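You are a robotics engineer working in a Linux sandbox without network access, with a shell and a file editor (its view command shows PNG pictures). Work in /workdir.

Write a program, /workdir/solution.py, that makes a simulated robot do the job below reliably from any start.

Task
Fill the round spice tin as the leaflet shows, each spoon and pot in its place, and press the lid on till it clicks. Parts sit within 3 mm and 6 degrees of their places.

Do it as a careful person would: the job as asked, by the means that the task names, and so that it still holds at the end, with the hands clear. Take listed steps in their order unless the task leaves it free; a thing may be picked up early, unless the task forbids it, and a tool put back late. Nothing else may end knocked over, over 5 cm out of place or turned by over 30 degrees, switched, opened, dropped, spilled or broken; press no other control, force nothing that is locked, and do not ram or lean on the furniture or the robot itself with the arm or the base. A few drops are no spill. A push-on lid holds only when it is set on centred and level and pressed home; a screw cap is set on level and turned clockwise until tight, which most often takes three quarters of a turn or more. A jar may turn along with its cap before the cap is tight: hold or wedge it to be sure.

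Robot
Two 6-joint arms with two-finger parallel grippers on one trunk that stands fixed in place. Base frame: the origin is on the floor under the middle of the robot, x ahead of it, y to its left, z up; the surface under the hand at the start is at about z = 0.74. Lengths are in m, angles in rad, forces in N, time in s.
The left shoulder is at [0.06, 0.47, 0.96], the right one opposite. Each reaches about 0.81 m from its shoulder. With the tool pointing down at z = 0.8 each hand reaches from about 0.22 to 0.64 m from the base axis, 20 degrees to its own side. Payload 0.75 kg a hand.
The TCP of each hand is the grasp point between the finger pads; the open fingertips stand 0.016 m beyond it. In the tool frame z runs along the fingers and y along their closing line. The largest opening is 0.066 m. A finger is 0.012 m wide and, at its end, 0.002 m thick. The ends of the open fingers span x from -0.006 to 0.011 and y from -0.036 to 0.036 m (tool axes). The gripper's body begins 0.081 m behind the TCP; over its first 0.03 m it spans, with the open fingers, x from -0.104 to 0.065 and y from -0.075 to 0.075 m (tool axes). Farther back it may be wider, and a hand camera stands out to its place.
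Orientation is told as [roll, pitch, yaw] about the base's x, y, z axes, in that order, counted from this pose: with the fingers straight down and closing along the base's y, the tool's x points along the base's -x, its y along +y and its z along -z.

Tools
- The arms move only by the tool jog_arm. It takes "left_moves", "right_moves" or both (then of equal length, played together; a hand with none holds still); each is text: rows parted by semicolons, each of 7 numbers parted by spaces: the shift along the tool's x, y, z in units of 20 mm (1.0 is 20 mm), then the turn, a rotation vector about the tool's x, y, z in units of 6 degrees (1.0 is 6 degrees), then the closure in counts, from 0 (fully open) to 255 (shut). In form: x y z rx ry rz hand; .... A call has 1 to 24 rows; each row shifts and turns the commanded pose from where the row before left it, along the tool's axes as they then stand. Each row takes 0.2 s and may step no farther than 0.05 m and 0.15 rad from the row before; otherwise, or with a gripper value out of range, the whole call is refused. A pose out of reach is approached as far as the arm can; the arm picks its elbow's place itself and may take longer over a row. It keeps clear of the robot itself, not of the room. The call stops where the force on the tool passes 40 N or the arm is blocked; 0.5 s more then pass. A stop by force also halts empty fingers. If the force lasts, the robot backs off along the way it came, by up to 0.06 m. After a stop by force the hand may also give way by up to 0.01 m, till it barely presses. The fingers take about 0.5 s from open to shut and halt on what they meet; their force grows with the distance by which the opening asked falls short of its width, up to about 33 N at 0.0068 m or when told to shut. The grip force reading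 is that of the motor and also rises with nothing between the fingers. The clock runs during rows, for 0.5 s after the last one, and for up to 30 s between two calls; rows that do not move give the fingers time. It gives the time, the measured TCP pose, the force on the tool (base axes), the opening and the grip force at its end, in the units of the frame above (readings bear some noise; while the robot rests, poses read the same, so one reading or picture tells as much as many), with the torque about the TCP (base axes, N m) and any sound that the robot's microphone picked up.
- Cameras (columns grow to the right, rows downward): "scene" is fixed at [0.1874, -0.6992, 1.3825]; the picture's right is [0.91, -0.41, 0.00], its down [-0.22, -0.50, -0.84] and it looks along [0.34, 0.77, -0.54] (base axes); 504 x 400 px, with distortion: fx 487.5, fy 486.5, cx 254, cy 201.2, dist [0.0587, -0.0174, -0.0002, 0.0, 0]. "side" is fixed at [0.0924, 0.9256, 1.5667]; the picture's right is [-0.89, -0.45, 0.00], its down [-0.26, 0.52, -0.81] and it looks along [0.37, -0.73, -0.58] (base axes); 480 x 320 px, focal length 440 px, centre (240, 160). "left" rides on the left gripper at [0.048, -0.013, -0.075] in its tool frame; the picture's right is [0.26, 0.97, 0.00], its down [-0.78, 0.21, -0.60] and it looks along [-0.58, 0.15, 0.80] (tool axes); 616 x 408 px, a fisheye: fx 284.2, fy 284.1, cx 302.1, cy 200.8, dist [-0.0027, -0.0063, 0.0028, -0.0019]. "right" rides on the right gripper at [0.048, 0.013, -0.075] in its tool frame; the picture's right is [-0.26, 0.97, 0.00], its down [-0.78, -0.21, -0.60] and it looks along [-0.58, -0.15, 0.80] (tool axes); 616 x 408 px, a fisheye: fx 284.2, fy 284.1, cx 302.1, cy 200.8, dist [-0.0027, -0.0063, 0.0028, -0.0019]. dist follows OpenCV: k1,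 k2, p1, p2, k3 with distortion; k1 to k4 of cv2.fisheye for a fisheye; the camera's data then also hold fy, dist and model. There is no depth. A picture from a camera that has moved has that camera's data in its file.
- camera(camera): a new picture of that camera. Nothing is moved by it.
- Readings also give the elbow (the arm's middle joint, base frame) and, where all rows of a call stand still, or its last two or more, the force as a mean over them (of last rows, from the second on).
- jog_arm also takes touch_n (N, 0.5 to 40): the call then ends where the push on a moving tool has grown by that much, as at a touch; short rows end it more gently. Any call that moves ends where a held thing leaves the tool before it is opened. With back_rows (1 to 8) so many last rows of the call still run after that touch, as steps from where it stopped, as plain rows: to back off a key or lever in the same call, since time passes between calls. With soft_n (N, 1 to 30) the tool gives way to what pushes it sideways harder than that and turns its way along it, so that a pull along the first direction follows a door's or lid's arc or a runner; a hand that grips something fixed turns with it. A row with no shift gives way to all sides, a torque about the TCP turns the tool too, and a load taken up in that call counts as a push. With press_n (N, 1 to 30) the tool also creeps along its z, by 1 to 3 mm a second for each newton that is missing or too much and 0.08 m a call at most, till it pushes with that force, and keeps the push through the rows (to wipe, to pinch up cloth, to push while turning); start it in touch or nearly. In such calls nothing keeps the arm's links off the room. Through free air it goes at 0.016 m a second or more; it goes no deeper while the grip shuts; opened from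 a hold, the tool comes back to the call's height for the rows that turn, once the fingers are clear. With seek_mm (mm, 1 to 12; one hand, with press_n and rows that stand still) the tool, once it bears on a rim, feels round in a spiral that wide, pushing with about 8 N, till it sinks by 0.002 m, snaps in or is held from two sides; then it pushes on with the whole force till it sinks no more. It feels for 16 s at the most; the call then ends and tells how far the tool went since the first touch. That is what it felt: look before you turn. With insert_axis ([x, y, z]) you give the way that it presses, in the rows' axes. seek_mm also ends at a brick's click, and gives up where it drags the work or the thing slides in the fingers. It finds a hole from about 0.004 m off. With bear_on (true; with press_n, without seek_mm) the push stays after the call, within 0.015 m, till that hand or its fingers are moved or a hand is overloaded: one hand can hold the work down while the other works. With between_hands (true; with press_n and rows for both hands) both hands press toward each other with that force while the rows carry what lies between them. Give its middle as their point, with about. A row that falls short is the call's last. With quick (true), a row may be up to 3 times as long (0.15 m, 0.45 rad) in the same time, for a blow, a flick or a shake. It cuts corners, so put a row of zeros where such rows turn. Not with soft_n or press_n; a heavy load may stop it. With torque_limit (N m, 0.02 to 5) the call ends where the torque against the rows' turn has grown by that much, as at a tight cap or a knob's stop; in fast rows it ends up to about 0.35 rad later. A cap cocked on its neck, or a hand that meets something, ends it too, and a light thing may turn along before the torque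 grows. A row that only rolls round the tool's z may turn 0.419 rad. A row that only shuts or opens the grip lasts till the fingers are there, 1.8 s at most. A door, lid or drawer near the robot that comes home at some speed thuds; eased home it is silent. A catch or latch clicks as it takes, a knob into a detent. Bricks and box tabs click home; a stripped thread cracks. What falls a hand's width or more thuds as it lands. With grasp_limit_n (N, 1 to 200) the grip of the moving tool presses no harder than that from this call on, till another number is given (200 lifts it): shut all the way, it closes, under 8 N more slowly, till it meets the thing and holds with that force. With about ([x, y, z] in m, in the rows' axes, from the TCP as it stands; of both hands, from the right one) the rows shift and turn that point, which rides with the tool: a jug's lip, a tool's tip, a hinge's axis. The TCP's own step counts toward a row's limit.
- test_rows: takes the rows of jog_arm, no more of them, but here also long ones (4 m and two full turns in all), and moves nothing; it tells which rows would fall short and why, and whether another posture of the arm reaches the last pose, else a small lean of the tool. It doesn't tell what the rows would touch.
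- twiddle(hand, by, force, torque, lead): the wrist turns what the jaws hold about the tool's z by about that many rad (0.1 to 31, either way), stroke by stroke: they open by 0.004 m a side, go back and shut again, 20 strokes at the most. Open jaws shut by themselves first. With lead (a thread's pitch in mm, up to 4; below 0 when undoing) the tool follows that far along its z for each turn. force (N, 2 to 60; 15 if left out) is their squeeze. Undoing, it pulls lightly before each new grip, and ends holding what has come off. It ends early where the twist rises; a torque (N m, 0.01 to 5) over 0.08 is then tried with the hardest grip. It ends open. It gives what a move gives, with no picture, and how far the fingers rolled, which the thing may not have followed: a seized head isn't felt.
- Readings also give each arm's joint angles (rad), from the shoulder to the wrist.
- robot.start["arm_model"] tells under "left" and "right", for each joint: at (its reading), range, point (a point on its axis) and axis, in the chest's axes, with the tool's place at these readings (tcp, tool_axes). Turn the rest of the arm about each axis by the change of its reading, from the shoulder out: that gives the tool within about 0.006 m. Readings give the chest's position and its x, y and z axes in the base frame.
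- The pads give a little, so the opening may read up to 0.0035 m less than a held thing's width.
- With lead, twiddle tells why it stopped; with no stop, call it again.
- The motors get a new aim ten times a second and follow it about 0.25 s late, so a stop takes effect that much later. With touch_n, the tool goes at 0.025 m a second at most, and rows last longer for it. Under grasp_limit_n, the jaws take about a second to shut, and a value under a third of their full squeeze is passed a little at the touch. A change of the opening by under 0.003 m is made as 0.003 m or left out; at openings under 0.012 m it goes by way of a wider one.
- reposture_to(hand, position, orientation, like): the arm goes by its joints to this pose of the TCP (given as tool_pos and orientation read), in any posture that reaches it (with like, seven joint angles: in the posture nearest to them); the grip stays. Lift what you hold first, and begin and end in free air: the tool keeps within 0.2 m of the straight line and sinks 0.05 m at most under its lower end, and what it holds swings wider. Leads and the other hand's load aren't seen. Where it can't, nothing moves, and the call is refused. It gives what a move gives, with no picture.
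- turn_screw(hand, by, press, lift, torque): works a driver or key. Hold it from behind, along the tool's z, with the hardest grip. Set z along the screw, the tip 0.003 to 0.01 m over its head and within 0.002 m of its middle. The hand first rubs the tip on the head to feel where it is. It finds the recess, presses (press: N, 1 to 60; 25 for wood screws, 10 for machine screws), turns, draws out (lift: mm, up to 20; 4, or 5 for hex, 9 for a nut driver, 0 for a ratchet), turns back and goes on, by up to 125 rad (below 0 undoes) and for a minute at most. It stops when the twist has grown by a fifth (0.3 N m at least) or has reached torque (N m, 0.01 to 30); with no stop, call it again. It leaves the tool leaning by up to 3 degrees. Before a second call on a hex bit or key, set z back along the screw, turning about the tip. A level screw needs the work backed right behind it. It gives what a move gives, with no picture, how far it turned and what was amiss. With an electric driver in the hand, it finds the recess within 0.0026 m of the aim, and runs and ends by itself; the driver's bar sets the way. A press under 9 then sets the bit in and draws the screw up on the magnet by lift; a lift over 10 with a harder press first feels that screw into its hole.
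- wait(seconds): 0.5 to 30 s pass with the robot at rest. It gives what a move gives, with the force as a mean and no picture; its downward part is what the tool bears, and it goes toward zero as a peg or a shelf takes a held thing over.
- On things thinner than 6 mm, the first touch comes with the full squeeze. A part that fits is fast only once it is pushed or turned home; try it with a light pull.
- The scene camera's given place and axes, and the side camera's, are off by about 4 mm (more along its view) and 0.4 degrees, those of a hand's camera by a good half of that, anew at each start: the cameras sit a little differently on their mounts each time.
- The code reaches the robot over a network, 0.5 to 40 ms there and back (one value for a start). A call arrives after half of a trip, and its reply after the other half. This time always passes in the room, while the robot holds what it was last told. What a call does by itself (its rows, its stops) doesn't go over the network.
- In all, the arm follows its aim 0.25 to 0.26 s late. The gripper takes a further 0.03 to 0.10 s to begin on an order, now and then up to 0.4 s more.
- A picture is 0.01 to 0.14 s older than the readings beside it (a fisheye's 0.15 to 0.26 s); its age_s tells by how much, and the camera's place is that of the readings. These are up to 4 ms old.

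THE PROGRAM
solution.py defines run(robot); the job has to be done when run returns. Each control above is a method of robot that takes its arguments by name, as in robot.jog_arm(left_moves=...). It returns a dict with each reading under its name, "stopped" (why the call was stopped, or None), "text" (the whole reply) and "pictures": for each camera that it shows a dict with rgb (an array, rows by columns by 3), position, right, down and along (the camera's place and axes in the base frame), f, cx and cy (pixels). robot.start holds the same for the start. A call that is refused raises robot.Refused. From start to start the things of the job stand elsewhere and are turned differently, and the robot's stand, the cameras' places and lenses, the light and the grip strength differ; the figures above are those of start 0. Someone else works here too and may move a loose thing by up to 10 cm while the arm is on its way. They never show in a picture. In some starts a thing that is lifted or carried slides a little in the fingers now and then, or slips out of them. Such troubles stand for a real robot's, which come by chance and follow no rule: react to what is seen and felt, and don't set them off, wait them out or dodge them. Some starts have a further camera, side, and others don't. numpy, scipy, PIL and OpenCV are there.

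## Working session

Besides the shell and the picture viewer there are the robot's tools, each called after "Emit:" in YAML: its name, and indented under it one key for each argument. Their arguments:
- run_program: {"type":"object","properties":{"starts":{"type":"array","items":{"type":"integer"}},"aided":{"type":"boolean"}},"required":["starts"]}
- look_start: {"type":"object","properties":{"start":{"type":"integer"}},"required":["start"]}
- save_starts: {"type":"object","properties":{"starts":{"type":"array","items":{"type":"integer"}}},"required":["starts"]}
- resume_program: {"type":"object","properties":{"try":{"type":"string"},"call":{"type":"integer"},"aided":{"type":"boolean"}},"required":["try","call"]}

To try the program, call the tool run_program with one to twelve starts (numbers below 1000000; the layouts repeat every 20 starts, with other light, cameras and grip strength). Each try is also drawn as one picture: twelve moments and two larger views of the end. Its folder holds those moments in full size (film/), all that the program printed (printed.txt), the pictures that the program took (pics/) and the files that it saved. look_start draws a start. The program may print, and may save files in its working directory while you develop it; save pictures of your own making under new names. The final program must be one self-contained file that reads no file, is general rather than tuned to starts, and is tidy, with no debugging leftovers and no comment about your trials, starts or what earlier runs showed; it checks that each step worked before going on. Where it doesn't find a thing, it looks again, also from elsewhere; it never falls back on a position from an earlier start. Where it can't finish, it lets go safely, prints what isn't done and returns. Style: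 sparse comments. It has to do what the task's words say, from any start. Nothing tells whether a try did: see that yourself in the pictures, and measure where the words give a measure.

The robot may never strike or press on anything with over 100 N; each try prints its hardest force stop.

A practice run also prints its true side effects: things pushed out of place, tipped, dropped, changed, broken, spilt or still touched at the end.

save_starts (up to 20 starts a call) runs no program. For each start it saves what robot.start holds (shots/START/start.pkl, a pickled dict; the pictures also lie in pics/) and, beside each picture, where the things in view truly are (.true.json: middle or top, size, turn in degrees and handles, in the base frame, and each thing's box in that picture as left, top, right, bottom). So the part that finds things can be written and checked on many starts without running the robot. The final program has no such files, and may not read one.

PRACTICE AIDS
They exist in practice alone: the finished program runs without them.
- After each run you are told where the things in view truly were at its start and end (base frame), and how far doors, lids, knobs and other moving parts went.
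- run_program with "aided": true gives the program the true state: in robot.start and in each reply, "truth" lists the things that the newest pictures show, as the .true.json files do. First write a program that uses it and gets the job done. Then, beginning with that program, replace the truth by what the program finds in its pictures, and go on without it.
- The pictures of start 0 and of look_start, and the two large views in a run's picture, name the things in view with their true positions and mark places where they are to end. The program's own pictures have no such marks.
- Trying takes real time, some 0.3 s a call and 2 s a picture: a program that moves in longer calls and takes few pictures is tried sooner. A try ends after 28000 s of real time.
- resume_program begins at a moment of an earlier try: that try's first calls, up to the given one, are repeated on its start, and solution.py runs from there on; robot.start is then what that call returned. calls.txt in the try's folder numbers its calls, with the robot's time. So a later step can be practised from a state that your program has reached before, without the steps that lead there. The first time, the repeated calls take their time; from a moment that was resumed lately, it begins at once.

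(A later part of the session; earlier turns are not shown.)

```bash
cd /workdir && wc -l src/*.py && cat src/dev_head.py src/a_geom.py src/b_arm.py
```

```text
   87 src/a_geom.py
  252 src/b_arm.py
  229 src/c_view.py
  114 src/d_things.py
   11 src/dev_head.py
  230 src/e_things.py
  146 src/f_plan.py
  365 src/g_job.py
 1434 total
import pickle as _pickle, time as _time
LOG=[]
def note(tag,**kw): LOG.append(dict(tag=tag,**{k:(dict(v.__dict__,_view=1,soft=None,free=None) if type(v).__name__=="View" else v) for k,v in kw.items()}))
class Spy:
    def __init__(s,r): s.r=r; s.start=r.start; s.Refused=r.Refused; s.n=0; s.t=0; note('start',r=dict(r.start))
    def __getattr__(s,k):
        f=getattr(s.r,k)
        def g(**kw):
            r=f(**kw); s.n+=1; s.t=r.get('time',s.t); note('call',name=k,kw=kw,r=dict(r),n=s.n); return r
        return g
def dump(): _pickle.dump(LOG,open('log.pkl','wb'))
import collections
import copy
import itertools

import cv2
import numpy as np
from scipy.optimize import linear_sum_assignment
from scipy.spatial.distance import cdist

TABLE = 0.74
UP = np.array([0.0, 0.0, 1.0])
DOWNWARD = np.diag([-1.0, 1.0, -1.0])
rad, deg, norm = np.radians, np.degrees, np.linalg.norm


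class Trouble(Exception):
    """A step did not work out."""


# ---------------------------------------------------------------- geometry

def rot(v):
    return cv2.Rodrigues(np.array(v, float))[0]


def rotvec(R):
    return cv2.Rodrigues(np.ascontiguousarray(R))[0].ravel()


def unit(v):
    return v / (norm(v, axis=-1, keepdims=True) + 1e-12)


def wrap(a):
    return (a + np.pi) % (2 * np.pi) - np.pi


def heading(a):
    a = np.asarray(a, float)
    return np.stack([np.cos(a), np.sin(a), np.zeros_like(a)], -1)


def frame(p=(0, 0, 0), R=None):
    T = np.eye(4)
    T[:3, 3] = p
    if R is not None:
        T[:3, :3] = R
    return T


def upright(p, yaw=0.0):
    return frame(p, rot(yaw * UP))


def inv(T):
    return frame(-T[:3, :3].T @ T[:3, 3], T[:3, :3].T)


def apply(T, points):
    return np.asarray(points, float) @ T[:3, :3].T + T[:3, 3]


def shifted(T, d):
    return frame(T[:3, 3] + d, T[:3, :3])


def nudged(T, x):
    """T shifted by x[:3] and turned about its own origin by x[3:], both in world axes."""
    return frame(T[:3, 3] + x[:3], rot(x[3:]) @ T[:3, :3])


def gap(A, B):
    """The nudge that takes A to B."""
    return np.r_[B[:3, 3] - A[:3, 3], rotvec(B[:3, :3] @ A[:3, :3].T)]


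def yaw_of(T):
    return np.arctan2(T[1, 0], T[0, 0])


def lean_of(T):
    return np.arccos(np.clip(T[2, 2], -1, 1))


def hand_pose(p, azimuth, tilt=0.0):
    """Fingers closing level, pointing down and tilted outward toward the azimuth."""
    return frame(p, rot(azimuth * UP) @ rot([0, -tilt, 0]) @ DOWNWARD)


# ---------------------------------------------------------------- one arm

MAX_OPENING, TOE_IN, FINGERTIP = 0.066, rad(6.5), np.array([0.0047, 0, 0.0153])
# A running joint trails its aim by a droop plus or minus its friction, rad; the shoulder's grow with the arm's lever.
DROOP = np.array([0, -22, -5, 0, -1, 0]) * 1e-3
FRICTION = np.array([3, 18, 8, 3, 3.5, 4]) * 1e-3
# Spread of the reading errors: base shift and turn, joint offsets, sag, tool shift and turn.
ERROR_SPREAD = np.r_[[0.008] * 3, [0.012] * 3, [0.04] * 6, [0.01] * 3, [0.002] * 3, [0.005] * 3]


class Arm:
    """Poses are true ones (readings corrected by the error model) unless named 'read'."""

    def __init__(self, robot, name):
        self.robot, self.name = robot, name
        start = robot.start
        model = start["arm_model"][name]
        points = np.array(model["point"])
        upper = points[3] - points[1]
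        self.shoulder = points[1] + start["chest position"]
        self.upper, self.fore = norm(upper), norm(points[5] - points[3])
        self.wrist = norm(model["tcp"] - points[5])
        self.bend = np.arctan2(norm(upper[:2]), upper[2]) - model["at"][1]
        self.sign = np.sign(model["axis"][0][2])
        self.limits = np.delete(model["range"], 2, 0).T
        self.errors = np.zeros(len(ERROR_SPREAD))
        self.trims, self.way = np.zeros((2, 6)), np.ones(6)
        self.closure, self.sounds = 0, ""
        self.take(start)
        self.command = self.read
        self.given_mount = inv(self.read) @ camera_pose(start["pictures"][name])
        self.mount, self.white = self.given_mount, None

    def take(self, reply):
        self.reply = reply
        self.sounds += str(reply.get("heard", ""))
        roll, pitch, yaw = reply[self.name + "_orientation"]
        R = rot([0, 0, yaw]) @ rot([0, pitch, 0]) @ rot([roll, 0, 0]) @ DOWNWARD
        self.read = frame(reply[self.name + "_tool_pos"], R)
        self.q = self.joints_of(self.read)
        self.opening = reply[self.name + "_opening"]

    def links(self, q):
        """Elbow, wrist centre and tool pose of the ideal arm."""
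        s = self.sign
        out = heading(s * q[0])
        a, b = q[1] + self.bend, q[1] + q[2]
        elbow = self.shoulder + self.upper * (np.sin(a) * out + np.cos(a) * UP)
        wrist = elbow + self.fore * (np.sin(b) * out + np.cos(b) * UP)
        R = rot([0, 0, s * q[0]]) @ rot([0, b, 0]) @ rot([0, 0, s * q[3]]) @ rot([0, q[4], 0]) @ rot([0, 0, s * q[5]])
        return elbow, wrist, frame(wrist + self.wrist * R[:, 2], R)

    def joints_of(self, T):
        """Elbow-up joints of the ideal arm; past full stretch the elbow angle runs on below its range."""
        s = self.sign
        d = T[:3, 3] - self.wrist * T[:3, 2] - self.shoulder
        azimuth, reach = np.arctan2(d[1], d[0]), norm(d)
        c = (reach ** 2 - self.upper ** 2 - self.fore ** 2) / (2 * self.upper * self.fore)
        flex = np.arccos(np.clip(c, -1, 1))
        q1 = np.arctan2(norm(d[:2]), d[2]) - self.bend
        q1 -= np.arctan2(self.fore * np.sin(flex), self.upper + self.fore * np.cos(flex))
        M = (rot([0, 0, azimuth]) @ rot([0, q1 + flex + self.bend, 0])).T @ T[:3, :3]
        return np.array([s * azimuth, q1, flex + self.bend - 10 * max(c - 1, 0), s * np.arctan2(M[1, 2], M[0, 2]),
                         np.arccos(np.clip(M[2, 2], -1, 1)), s * np.arctan2(M[2, 1], -M[2, 0])])

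    def joint_errors(self, q, e):
        a, b = np.sin(q[1] + self.bend), np.sin(q[1] + q[2])
        c = np.sin(q[1] + q[2] + q[4])
        return e[6:12] + np.array([0, e[12] * (a + b - 1.5), e[13] * (b - 1), 0, e[14] * c, 0])

    @staticmethod
    def end_errors(e):
        return nudged(np.eye(4), e[:6]), nudged(np.eye(4), e[15:])

    def pose_at(self, q, errors=None):
        e = self.errors if errors is None else errors
        base, tool = self.end_errors(e)
        pivot = frame(self.shoulder)
        return pivot @ base @ inv(pivot) @ self.links(q + self.joint_errors(q, e))[2] @ tool

    def joints_for(self, T):
        base, tool = self.end_errors(self.errors)
        pivot = frame(self.shoulder)
        q = self.joints_of(pivot @ inv(base) @ inv(pivot) @ T @ inv(tool))
        return q - self.joint_errors(q - self.joint_errors(q, self.errors), self.errors)

    @property
    def pose(self):
        return self.pose_at(self.q)

    def slack(self, T):
        """How far (rad) the tightest joint stays from its end, from full stretch and from a straight wrist."""
        q = self.joints_for(T)
        room = np.minimum(q - self.limits[0], self.limits[1] - q)
        return min(room[1] - 0.012, (q[2] - self.bend - 0.36) / 4, (q[4] - 0.12) / 2, 2.2 - abs(q[3]), room[[0, 2, 4, 5]].min() - 0.1)

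    def send(self, aims, **options):
        """Plays the joint aims, a row each."""
        rows = []
        for q in aims:
            q = np.clip(q, self.limits[0] + 0.003, self.limits[1] - 0.003)
            q[2] = max(q[2], self.bend + 0.05)
            step = gap(self.command, self.links(q)[2])
            parts = int(max(norm(step[:3]) / 0.048, norm(step[3:]) / 0.145)) + 1
            for _ in range(parts):
                back = self.command[:3, :3].T
                values = np.r_[back @ step[:3] / 0.02, back @ step[3:] / rad(6)] / parts
                rows.append(" ".join("%.5f" % v for v in values) + " %d" % self.closure)
                self.command = nudged(self.command, step / parts)
        for i in range(0, len(rows), 24):
            self.take(self.robot.jog_arm(**{self.name + "_moves": ";".join(rows[i:i + 24])}, **options))
            if self.reply["stopped"] or "out of reach" in self.reply["text"]:
                self.command = self.read
                raise Trouble("the %s arm was stopped: %s" % (self.name, self.reply["stopped"] or "out of reach"))

    def lead(self, q):
        lever = np.sin(q[1] + self.bend) + np.sin(q[1] + q[2]) + 0.4 * np.sin(q[1] + q[2] + q[4])
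        return (DROOP + self.way * FRICTION) * [1, 0.2 + 0.55 * lever, 1, 1, 1, 1] + np.where(self.way > 0, *self.trims)

    def run_joints(self, path, learn=True, **options):
        """Follows the path, leading each joint by its friction; joints that need not move keep their aim."""
        aim, before, aims = self.joints_of(self.command), self.q, []
        moved = np.zeros(6, bool)
        for after in path:
            moving = np.abs(after - before) > 3e-4
            self.way = np.where(moving, np.sign(after - before), self.way)
            if not aims and len(path) > 2:
                aims.append(np.where(moving, before + self.lead(before), aim))
            aim, before = np.where(moving, after + self.lead(after), aim), np.where(moving, after, before)
            aims.append(aim)
            moved |= moving
        self.send(aims + [aim], **options)
        if learn:
            lesson = 0.5 * moved * np.clip(path[-1] - self.q, -0.012, 0.012)
            self.trims = np.clip(self.trims + lesson * [self.way > 0, self.way < 0], -0.012, 0.012)

    def move(self, *poses, speed=0.15, learn=True):
        """Straight lines through the poses."""
        path, here = [], self.pose
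        for T in poses:
            if self.slack(T) < -0.03:
                raise Trouble("a pose is out of the %s arm's reach" % self.name)
            step = gap(here, T)
            turn = np.abs(self.joints_for(T) - self.joints_for(here)).max()
            n = int(max(norm(step[:3]) / (0.2 * speed), norm(step[3:]) / (0.8 * speed), turn / 0.12)) + 1
            path += [self.joints_for(nudged(here, step * s)) for s in easing(n + (n > 2))]
            here = T
        self.run_joints(np.array(path), learn)

    def swing(self, *poses):
        """By the joints through the poses, for the way through free air; the shoulder makes up for any sag on the way."""
        corners = np.array([self.q] + [self.joints_for(T) for T in poses])
        rows = np.cumsum(np.r_[0, (np.abs(np.diff(corners, axis=0)) / [0.05, 0.035, 0.07, 0.12, 0.12, 0.12]).max(1) + 0.5])
        steps = rows[-1] * easing(int(rows[-1]) + 2)
        path = np.array([np.interp(steps, rows, joint) for joint in corners.T]).T
        for q, height in zip(path, np.interp(steps, rows, [self.pose_at(q)[2, 3] for q in corners])):
            p = self.pose_at(q)[:3, 3]
            q[1] -= max(height - p[2], 0) / norm(p[:2] - self.shoulder[:2])
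        self.run_joints(path)

    def slopes(self, q, at):
        """How a frame that rides with the tool moves with each joint."""
        here = self.pose_at(q) @ at
        return np.array([gap(here, self.pose_at(q + d) @ at) for d in np.eye(6) * 1e-4]).T * 1e4

    def settle(self, T, point, within, height, turn):
        """Brings a point that rides with the tool to where it lies at pose T, with as few joints as will do."""
        at = frame(point)
        for ease in 1.13 ** np.arange(-2, 10).clip(0):
            scale = ease * np.array([within, within, height, turn, turn, turn])
            miss = gap(self.pose @ at, T @ at) / scale
            if max(norm(miss[:2]), abs(miss[2]), norm(miss[3:])) < 1:
                return
            J = self.slopes(self.q, at) / scale[:, None]
            for free in ([3], [4], [3, 4], [3, 4, 5], [0, 3, 4, 5], [1, 3, 4, 5], [2, 3, 4, 5], [0, 2, 3, 4, 5], list(range(6))):
                step = np.zeros(6)
                step[free] = np.linalg.lstsq(J[:, free], miss, rcond=None)[0]
                left = J @ step - miss
                if max(norm(left[:2]) / 0.6, abs(left[2]) / 0.85, norm(left[3:]) / 0.85) < 1:
                    break
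            self.run_joints([self.q + step])
        raise Trouble("the %s arm did not come to its place" % self.name)

    def slide(self, rise, point, speed=0.04, learn=True):
        """Takes the point straight up or down. Base and elbow stay stuck in their friction, which keeps the line true."""
        at, free, scale = frame(point), [1, 3, 4, 5], np.array([1, 1, 1, 60, 60, 60])
        path, start = [self.q], self.pose @ at
        for share in easing(int(abs(rise) / (0.2 * speed)) + 3):
            q = path[-1].copy()
            miss = gap(self.pose_at(q) @ at, shifted(start, share * rise * UP)) / scale
            q[free] += np.linalg.lstsq(self.slopes(q, at)[:, free] / scale[:, None], miss, rcond=None)[0]
            path.append(q)
        self.run_joints(np.array(path[1:]), learn)

    def grip(self, opening, rows=2, **options):
        self.closure = closure_for(opening)
        self.send([self.joints_of(self.command)] * rows, **options)
        return self.opening

    def press(self, until, most=34):
        """Pushes straight down, step by step, till that holds or the force is reached."""
        for _ in range(25):
            if until() or self.reply[self.name + "_force"][2] > most:
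                break
            self.send([self.joints_of(shifted(self.command, -0.003 * UP))] * 2)

    def anchor(self, T):
        """A move through free air that also tells where the commanded pose stands."""
        R = T[:3, :3] @ DOWNWARD
        angles = [np.arctan2(R[2, 1], R[2, 2]), -np.arcsin(R[2, 0]), np.arctan2(R[1, 0], R[0, 0])]
        like = np.insert(self.joints_of(T), 2, 0)
        self.take(self.robot.reposture_to(hand=self.name, position=T[:3, 3].tolist(),
                                          orientation=[float(a) for a in angles], like=like.tolist()))
        self.command = T

    def raised(self, T, z):
        """T lifted to this height at least, and drawn in so that the arm stretches no further."""
        elbow = min(self.joints_for(T)[2], self.bend + 0.7) - 0.001
        T, inward = shifted(T, max(z - T[2, 3], 0) * UP), -heading(self.bearing(T[:3, 3]))
        ways = (shifted(T, d * inward) for d in np.arange(0, 0.1, 0.002))
        return next((U for U in ways if self.slack(U) > 0 and self.joints_for(U)[2] > elbow), T)

    def viewpoint(self, point, azimuth, tilt, distance, bearing=rad(18)):
        """The pose that shows the point at this distance, the bearing ahead of the fingers' line."""
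        T = hand_pose(np.zeros(3), azimuth, tilt)
        sight = self.mount[:3, 3] * [1, 0, 1] + distance * np.array([-np.sin(bearing), 0, np.cos(bearing)])
        return shifted(T, point - apply(T, sight))

    def bearing(self, point):
        return np.arctan2(point[1] - self.shoulder[1], point[0] - self.shoulder[0])

    def look(self):
        self.take(self.robot.wait(seconds=0.5))
        picture = self.robot.camera(camera=self.name)["pictures"][self.name]
        q = self.joints_of(camera_pose(picture) @ inv(self.given_mount))
        return View(picture, self.pose_at(q), self.mount, self.opening, q, self.white)


def closure_for(opening):
    return int(round(255 * np.clip(1 - opening / MAX_OPENING, 0, 1)))


def easing(n):
    s = np.arange(1, n + 1) / n
    return 0.5 * s + 0.5 * np.sin(s * np.pi / 2)


def camera_pose(picture):
    u, _, v = np.linalg.svd(np.array([picture["right"], picture["down"], picture["along"]], float).T)
    return frame(picture["position"], u @ v)
```

```bash
cd /workdir && cat src/g_job.py && cat ex8.py && cat mk.sh ed.py
```

```text
# ---------------------------------------------------------------- the job

FREE_HEIGHT, CLEAR_HEIGHT, HOVER = TABLE + 0.21, TABLE + 0.085, 0.045
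# Calibration views: azimuth from the shoulder's bearing, tilt, distance, bearing in the picture (degrees, m).
SIGHTS = [(0, 0, 0.21, 18), (0, 30, 0.2, 18), (45, 28, 0.22, 15), (75, 0, 0.24, 26), (0, -15, 0.22, 20), (0, 10, 0.33, 28),
          (-75, 0, 0.24, 26), (-45, 28, 0.22, 15), (0, 42, 0.22, 15), (-30, 8, 0.27, 33), (30, 8, 0.27, 33),
          (35, 50, 0.21, 8), (-35, 50, 0.21, 8)]
# Spots that a survey looks at, for the left hand and mirrored for the right.
SURVEY = [(0.34, 0.13), (0.36, -0.04), (0.52, -0.02), (0.5, 0.13), (0.67, 0.11)]


def parking(arm):
    side = np.sign(arm.shoulder[1])
    return hand_pose([0.33, 0.33 * side, TABLE + 0.3], -0.5 * side)


class Job:
    def __init__(self, robot):
        self.robot = robot
        self.left, self.right = self.arms = [Arm(robot, name) for name in ("left", "right")]
        self.things = leaflet()
        self.lid = self.things[-1]
        self.tin, self.working, self.ground = None, None, []
        self.load, self.held, self.closed = None, None, False

    # moving

    def travel(self, arm, T):
        way = [arm.raised(U, FREE_HEIGHT) for U in (arm.pose, T) if U[2, 3] < FREE_HEIGHT - 0.02]
        arm.swing(*way, T)

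    def park(self, arm):
        self.travel(arm, parking(arm))
        self.working = None

    def go(self, arm, T):
        if self.working not in (None, arm):
            self.park(self.working)
        self.working = arm
        self.travel(arm, T)

    def wake(self):
        for arm in self.arms:
            arm.anchor(shifted(arm.read, 0.02 * UP))
            self.park(arm)

    def look_at(self, arm, point, distance=0.27, aside=0.0):
        """A view of the point from as steep as the arm can."""
        for tilt in rad(np.arange(0, 45, 5)):
            T = arm.viewpoint(point, arm.bearing(point) + aside, tilt, distance)
            if arm.slack(T) > 0.03:
                self.go(arm, T)
                return arm.look()
        return None

    # seeing

    def search_tin(self):
        for x, y in ((0.42, -0.1), (0.35, -0.24), (0.42, 0.05), (0.58, -0.15)):
            point = np.array([x, y, TABLE])
            view = self.look_at(self.right, point, 0.33)
            fit = view and find_tin(view, point)
            if fit:
                return upright(np.r_[fit.pose[:2, 3], TABLE], yaw_of(fit.pose))
        raise Trouble("the tin was not found")

    def calibrate(self):
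        """Learns each arm's reading errors from views of the empty tin."""
        tin = self.search_tin()
        middle = tin[:3, 3] + RING_HEIGHT * UP
        sights, tints = [], []
        for arm in (self.right, self.left):
            views, colours = [], []
            for azimuth, tilt, distance, bearing in SIGHTS:
                T = arm.viewpoint(middle, arm.bearing(middle) + rad(azimuth), rad(tilt), distance, rad(bearing))
                if arm.slack(T) > 0.02:
                    arm.swing(T) if views else self.go(arm, T)
                    views.append(arm.look())
            arm.mount = fit_mount(views)
            for view in views:
                view.mount = arm.mount
                fit = find_tin(view, middle, 0.16)
                note('cal', h=arm.name, v=view, T=fit and fit.pose, w=fit and fit.weight, share=fit and fit.share)
                if fit:
                    fit.pose = turned_like(fit.pose, tin)
                    sights.append((arm, view, fit))
                    tints.append(socket_tints(view, fit.pose))
                    colours.append(floor_colour(view, fit.pose))
            if len(colours) < 4:
                raise Trouble("the %s hand had too few views of the tin" % arm.name)
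            arm.white = np.median(colours, 0)
        tin, misses = fit_errors(self.arms, sights, tin)
        tints = np.nanmedian(tints, 0)
        self.tin = sixth_turn(tin, np.minimum(tints, np.roll(tints, -1)).argmax())
        self.ground += list(circle(self.tin[:3, 3], TIN_RADIUS, 16)[0])
        note('calib', tin=self.tin, misses=misses, tints=tints, errors=[a.errors for a in self.arms])

    def survey(self):
        """Finds everything that is not yet in its place."""
        views = []
        for arm in sorted(self.arms, key=lambda arm: arm is not self.working):
            views += [self.look_at(arm, np.array([x, y * np.sign(arm.shoulder[1]), TABLE + 0.04])) for x, y in SURVEY]
        views = [view for view in views if view]
        for v in views: note('survey', v=v)
        loose = [thing for thing in self.things if not thing.seated]
        taken = [thing.pose[:2, 3] for thing in self.things if thing.seated]
        taken += [p for p in apply(self.tin, SOCKETS)[:, :2]
                  if all(thing.pose is None or norm(thing.pose[:2, 3] - p) > 0.015 for thing in self.things)]
        for kind in (Spoon, Pot, Lid):
            things = [thing for thing in loose if isinstance(thing, kind)]
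            if not things:
                continue
            spots = [(score, T) for score, T in spots_of(things[0], views, 14) if all(norm(T[:2, 3] - p) > 0.015 for p in taken)]
            for thing, pose in zip(things, kind.assign(things, spots, views)):
                thing.pose = pose
                if pose is not None:
                    self.ground += list(circle(pose[:3, 3], thing.solids[0][2] + 0.005, 16)[0])
        note('found', poses={t.name + str(i): t.pose for i, t in enumerate(self.things)})

    def filled_outline(self, eye):
        """The edges of the tin and of the pots in it."""
        edges = tin_outline(eye) + socket_outline(eye)
        for pot in self.things:
            if pot.seated and isinstance(pot, Pot):
                T = inv(self.tin) @ pot.pose
                edges += [(apply(T, points), along @ T[:3, :3].T, response) for points, along, response in pot.outline(T)(eye)[:2]]
        return edges

    def fit_tin(self, view):
        view.screens = [(thing.pose[:3, 3], thing.solids[0][2] + 0.001, thing.solids[0][3]) for thing in self.things if thing.pose is not None]
        fit = Fit([view], self.filled_outline, self.tin, [0.003, 0.003, 0.002, 0.01, 0.01, 0.02], (8, 5, 3, 2, 2))
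        view.screens = []
        note('tin', v=view, T=fit.pose, share=fit.share, count=fit.count)
        return fit

    def see_tin(self, view):
        """The tin as this view has it."""
        fit = self.fit_tin(view)
        if fit.seen < 30:
            return self.tin
        if fit.share < 0.35:
            raise Trouble("the tin is not where it was")
        self.note_tin(fit.pose)
        return fit.pose

    def note_tin(self, T):
        """The tin stands here, and what is in it has gone along."""
        T = upright(np.r_[T[:2, 3], TABLE], yaw_of(T))
        for thing in self.things:
            if thing.pose is not None and thing is not self.load and norm((thing.pose - self.tin)[:2, 3]) < TIN_RADIUS:
                thing.pose = T @ inv(self.tin) @ thing.pose
        self.tin = T

    def refind_tin(self, arm):
        last, filled = self.tin, [pot.ring for pot in self.things if isinstance(pot, Pot) and pot.seated]
        for offset in (0, *0.07 * heading(rad([0, 120, 240]))):
            view = self.look_at(arm, last[:3, 3] + offset, 0.3)
            for T in [last] + tin_spots(view, last[:3, 3], 0.26, yaw_of(last), filled) if view else []:
                self.note_tin(T)
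                fit = self.fit_tin(view)
                if fit.share > 0.5 and fit.count > 100:
                    self.note_tin(fit.pose)
                    self.ground += list(circle(self.tin[:3, 3], TIN_RADIUS, 16)[0])
                    return view
        self.note_tin(last)
        raise Trouble("the tin was not found")

    def sight_of_tin(self, arm, T):
        """T steepened and drawn back until the camera has half of the tin in view."""
        ahead = heading(azimuth_of(T))
        steep = hand_pose(T[:3, 3], azimuth_of(T), min(tilt_of(T), rad(38)))
        to_tin = self.tin[:3, 3] + RING_HEIGHT * UP - (steep @ arm.mount)[:3, 3]
        back = max(-to_tin[2] * np.tan(tilt_of(steep)) - to_tin @ ahead, 0)
        return max((shifted(steep, -d * ahead) for d in back + np.array([0, -0.02, 0.02, -0.04, 0.04, 0.07])),
                   key=lambda U: min(arm.slack(U), 0.03))

    def see_standing(self, view, thing):
        """Updates the thing's pose. Returns its grip point."""
        fit = thing.fit(view, thing.pose)
        if not fit:
            raise Trouble("the %s is not where it was" % thing.name)
        thing.pose = fit.pose
        return apply(thing.pose, thing.grip_point)

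    def see_seated(self, view, thing):
        """Updates the pose of a thing in its place, and whether it sits well. Returns where its grip point should be."""
        tin = self.see_tin(view)
        fit = thing.fit(view, upright((tin @ thing.place)[:3, 3], yaw_of(thing.pose)), seated=True)
        if not fit:
            raise Trouble("the %s is not in its place" % thing.name)
        thing.pose = fit.pose
        thing.seated = thing.sits(tin)
        return apply(tin @ thing.place, thing.grip_point)

    def see_held(self, arms, thing, held, free=True):
        """The tin's pose, and the thing's in the frame of the first arm's tool. A second arm watches."""
        views = [arm.look() for arm in arms]
        thing.pose = views[0].tool @ held
        tins = [self.see_tin(view) for view in views]
        for view, tin in zip(views, tins):
            view.tool = tins[0] @ inv(tin) @ view.tool
        fit = arms[0].opening > 0.002 and thing.fit_held(views, thing.pose, free)
        if fit:
            thing.pose = fit.pose
        elif free or fit is not None:
            raise Trouble("the %s is not in the hand" % thing.name)
        return tins[0], inv(views[0].tool) @ thing.pose

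    def watcher(self, arm, point):
        """Brings the other hand's camera to bear on the point, if it can. Returns the arms that see it."""
        other = self.left if arm is self.right else self.right
        T = best_watch(other, arm, self.tin, point)
        if T is None:
            return [arm]
        other.swing(T)
        return [arm, other]

    # handling

    def close_on(self, thing, arm, start, see):
        """Grips the thing as from this pose, which see(view, thing) keeps up to date. Returns its pose in the tool's frame."""
        def aim(point, height):
            return frame(point + height * UP, start[:3, :3]) @ frame(-thing.pad)

        arm.closure = closure_for(thing.width + GAPE)
        self.go(arm, shifted(start, HOVER * UP))
        point = see(arm.look(), thing)
        arm.settle(aim(point, 0.035), thing.pad, within=0.001, height=0.004, turn=rad(2))
        arm.slide(point[2] - apply(arm.pose, thing.pad)[2], thing.pad, 0.06)
        point = see(arm.look(), thing)
        arm.settle(aim(point, 0), thing.pad, within=0.0008, turn=rad(4), tries=4)
        arm.grip(0, rows=5)
        held = inv(arm.pose) @ thing.gripped(arm.pose, arm.opening)
        note('gripped', name=thing.name, opening=arm.opening, held=held)
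        if not thing.thickness - 0.007 < arm.opening < thing.width + 0.003:
            raise Trouble("the %s was not gripped" % thing.name)
        self.load = thing
        return shifted(held, [0, -apply(held, thing.grip_point)[1], 0])

    def let_go(self, thing, arm, held):
        """Opens, rises and sees whether the thing sits in its place."""
        thing.pose = arm.pose @ held
        arm.grip(arm.opening + RELEASE + 0.002, rows=4)
        self.load = None
        arm.slide(0.035, thing.pad, 0.06)
        self.see_seated(arm.look(), thing)

    def put(self, thing, arm, held, place):
        place = place @ upright(np.zeros(3), best_turn(arm, self.scene(thing), thing, held, self.tin @ place))
        usual = self.tin @ place @ inv(held)

        def aim(height, ahead=0.0):
            return hand_for(arm, held, shifted(tin @ place, height * UP + ahead * heading(azimuth_of(usual))), usual)

        def height():
            return (arm.pose @ held)[2, 3] - (tin @ place)[2, 3]

        arm.slide(0.025, held[:3, 3], 0.06)
        over = arm.raised(usual, CLEAR_HEIGHT + thing.grip_height)
        arm.swing(*carry_path(arm, arm.pose, self.sight_of_tin(arm, over), over[2, 3]))
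        tin, held = self.see_held([arm], thing, held)
        arm.swing(arm.raised(aim(0), over[2, 3]))
        arm.move(aim(thing.entry + 0.02, 0.003), speed=0.08)
        eyes = [arm] if thing.round else self.watcher(arm, apply(tin @ place, thing.entry * UP))
        for ahead in (0, 0, -0.002, 0.002, -0.0035, 0.0035):
            tin, held = self.see_held(eyes, thing, held)
            arm.settle(aim(thing.entry + 0.018, ahead), held[:3, 3], within=0.001, height=0.004)
            arm.slide(thing.entry + 0.006 - height(), held[:3, 3])
            arm.settle(aim(thing.entry + 0.006, ahead), held[:3, 3], within=0.0006, height=0.003, turn=rad(6), tries=6)
            arm.slide(max(thing.entry - 0.01, thing.drop) - height(), held[:3, 3], 0.025, learn=False)
            tin, held = self.see_held(eyes, thing, held, free=False)
            mouth = apply(inv(tin @ place) @ thing.pose, (thing.entry - height()) * UP)
            note('down', name=thing.name, miss=np.r_[mouth[:2], height()], lean=lean_of(thing.pose))
            if height() < thing.entry - 0.005 and norm(mouth[:2]) < 0.0035:
                break
            arm.slide(thing.entry + 0.02 - height(), held[:3, 3], learn=False)
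        else:
            raise Trouble("the %s did not go in" % thing.name)
        if height() > thing.drop + 0.002:
            arm.slide(thing.drop - height(), held[:3, 3], 0.025, learn=False)
        for other in eyes[1:]:
            other.swing(parking(other))
        self.let_go(thing, arm, held)

    def square_up(self, spoon):
        """Turns and rights a spoon in its socket by closing the fingers flat on its bowl."""
        yaw = yaw_of(spoon.pose) + np.clip(wrap(yaw_of(self.tin) - yaw_of(spoon.pose)), -rad(50), rad(50))
        scene, hand = self.scene(spoon), hand_points(spoon.width + GAPE)
        grips = [(tilt, upright((self.tin @ spoon.place)[:3, 3], yaw) @ spoon.grip(flip, tilt)) for flip in (0, np.pi) for tilt in TILTS]
        merit, arm, start = max((Plan(scene.merit(arm, T, hand) - 3 * (tilt - spoon.best_tilt) ** 2, arm, T) for arm in self.arms for tilt, T in grips),
                                key=lambda plan: plan.merit)
        note('plan', name='square', h=arm.name, merit=merit, start=start, end=start)
        if merit == -np.inf:
            raise Trouble("no grip was found to turn the spoon")
        held = self.close_on(spoon, arm, start, self.see_seated)
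        goal = upright((arm.pose @ held)[:3, 3], yaw) @ inv(held)
        arm.settle(goal, spoon.pad, within=0.001, height=0.003, turn=rad(4), tries=3)
        self.let_go(spoon, arm, held)

    def scene(self, thing):
        return Scene(self.tin, [other for other in self.things if other is not thing], self.ground)

    def step(self, thing):
        """One move of the thing toward its place."""
        if thing.pose is None:
            raise Trouble("the %s was not found" % thing.name)
        if not thing.round and norm((self.tin @ thing.place - thing.pose)[:3, 3]) < 0.008:
            return self.square_up(thing)
        plan = best_grip(self.arms, self.scene(thing), thing, self.tin @ thing.place)
        if not plan:
            raise Trouble("no grip was found for the %s" % thing.name)
        self.put(thing, plan.arm, self.close_on(thing, plan.arm, plan.start, self.see_standing), thing.place)

    def press_lid(self):
        """Presses the knob with the shut fingertips till the lid snaps home."""
        def aim(arm, height):
            top = apply(self.lid.pose, (KNOB_HEIGHT + height) * UP)
            return hand_pose(top, arm.bearing(top)) @ frame(-FINGERTIP)

        arm = max(self.arms, key=lambda arm: min(arm.slack(aim(arm, 0)), 0.15) + 0.01 * (arm is self.working))
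        arm.closure = closure_for(0)
        self.go(arm, aim(arm, 0.04))
        self.see_seated(arm.look(), self.lid)
        if self.lid.seated:
            arm.settle(aim(arm, 0.025), FINGERTIP, within=0.0015, height=0.005)
            arm.slide(aim(arm, 0.004)[2, 3] - arm.pose[2, 3], FINGERTIP)
            arm.press(lambda: self.snapped)
            arm.press(lambda: False, arm.reply[arm.name + "_force"][2] + 3)
            arm.send([arm.joints_of(shifted(arm.read, 0.035 * UP))] * 2)
            self.see_seated(arm.look(), self.lid)
            self.lid.seated &= self.snapped

    @property
    def snapped(self):
        return any(word in arm.sounds for arm in self.arms for word in ("snap", "click"))

    def work(self):
        self.wake()
        self.calibrate()
        self.survey()
        troubles = 0
        for _ in range(30):
            thing = next((thing for thing in self.things if not thing.seated), None)
            try:
                if thing:
                    self.step(thing)
                    print(thing.name[:4], int(thing.seated), end='; ')
                elif not self.snapped:
                    self.press_lid()
                else:
                    break
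            except Trouble as trouble:
                print(trouble, self.robot.n)
                note('msg', text=str(trouble))
                troubles += 1
                arm = self.working
                if self.load and arm.opening > 0.002 or troubles > 2:
                    return
                self.load = None
                arm.grip(MAX_OPENING if arm.opening < 0.002 else arm.opening + 0.01)
                self.refind_tin(self.right)
                self.survey()
        self.park(self.working)
def run(robot):
    robot=Spy(robot); j=Job(robot)
    try: j.work(); print('snapped',j.snapped)
    except Trouble as e: print(e)
    finally: dump()
cat src/dev_head.py src/[a-y]_*.py "$@" > solution.py && python3 -m pyflakes solution.py 2>/dev/null; python3 -m py_compile solution.py
def sub(f,a,b):
    f='src/'+f; s=open(f).read(); assert s.count(a)==1,(s.count(a),a); open(f,'w').write(s.replace(a,b))
def between(f,a,b,new):
    f='src/'+f; s=open(f).read(); assert s.count(a)==1,(s.count(a),a); i=s.index(a); j=s.index(b,i+1) if b else len(s); open(f,'w').write(s[:i]+new+s[j:])
```

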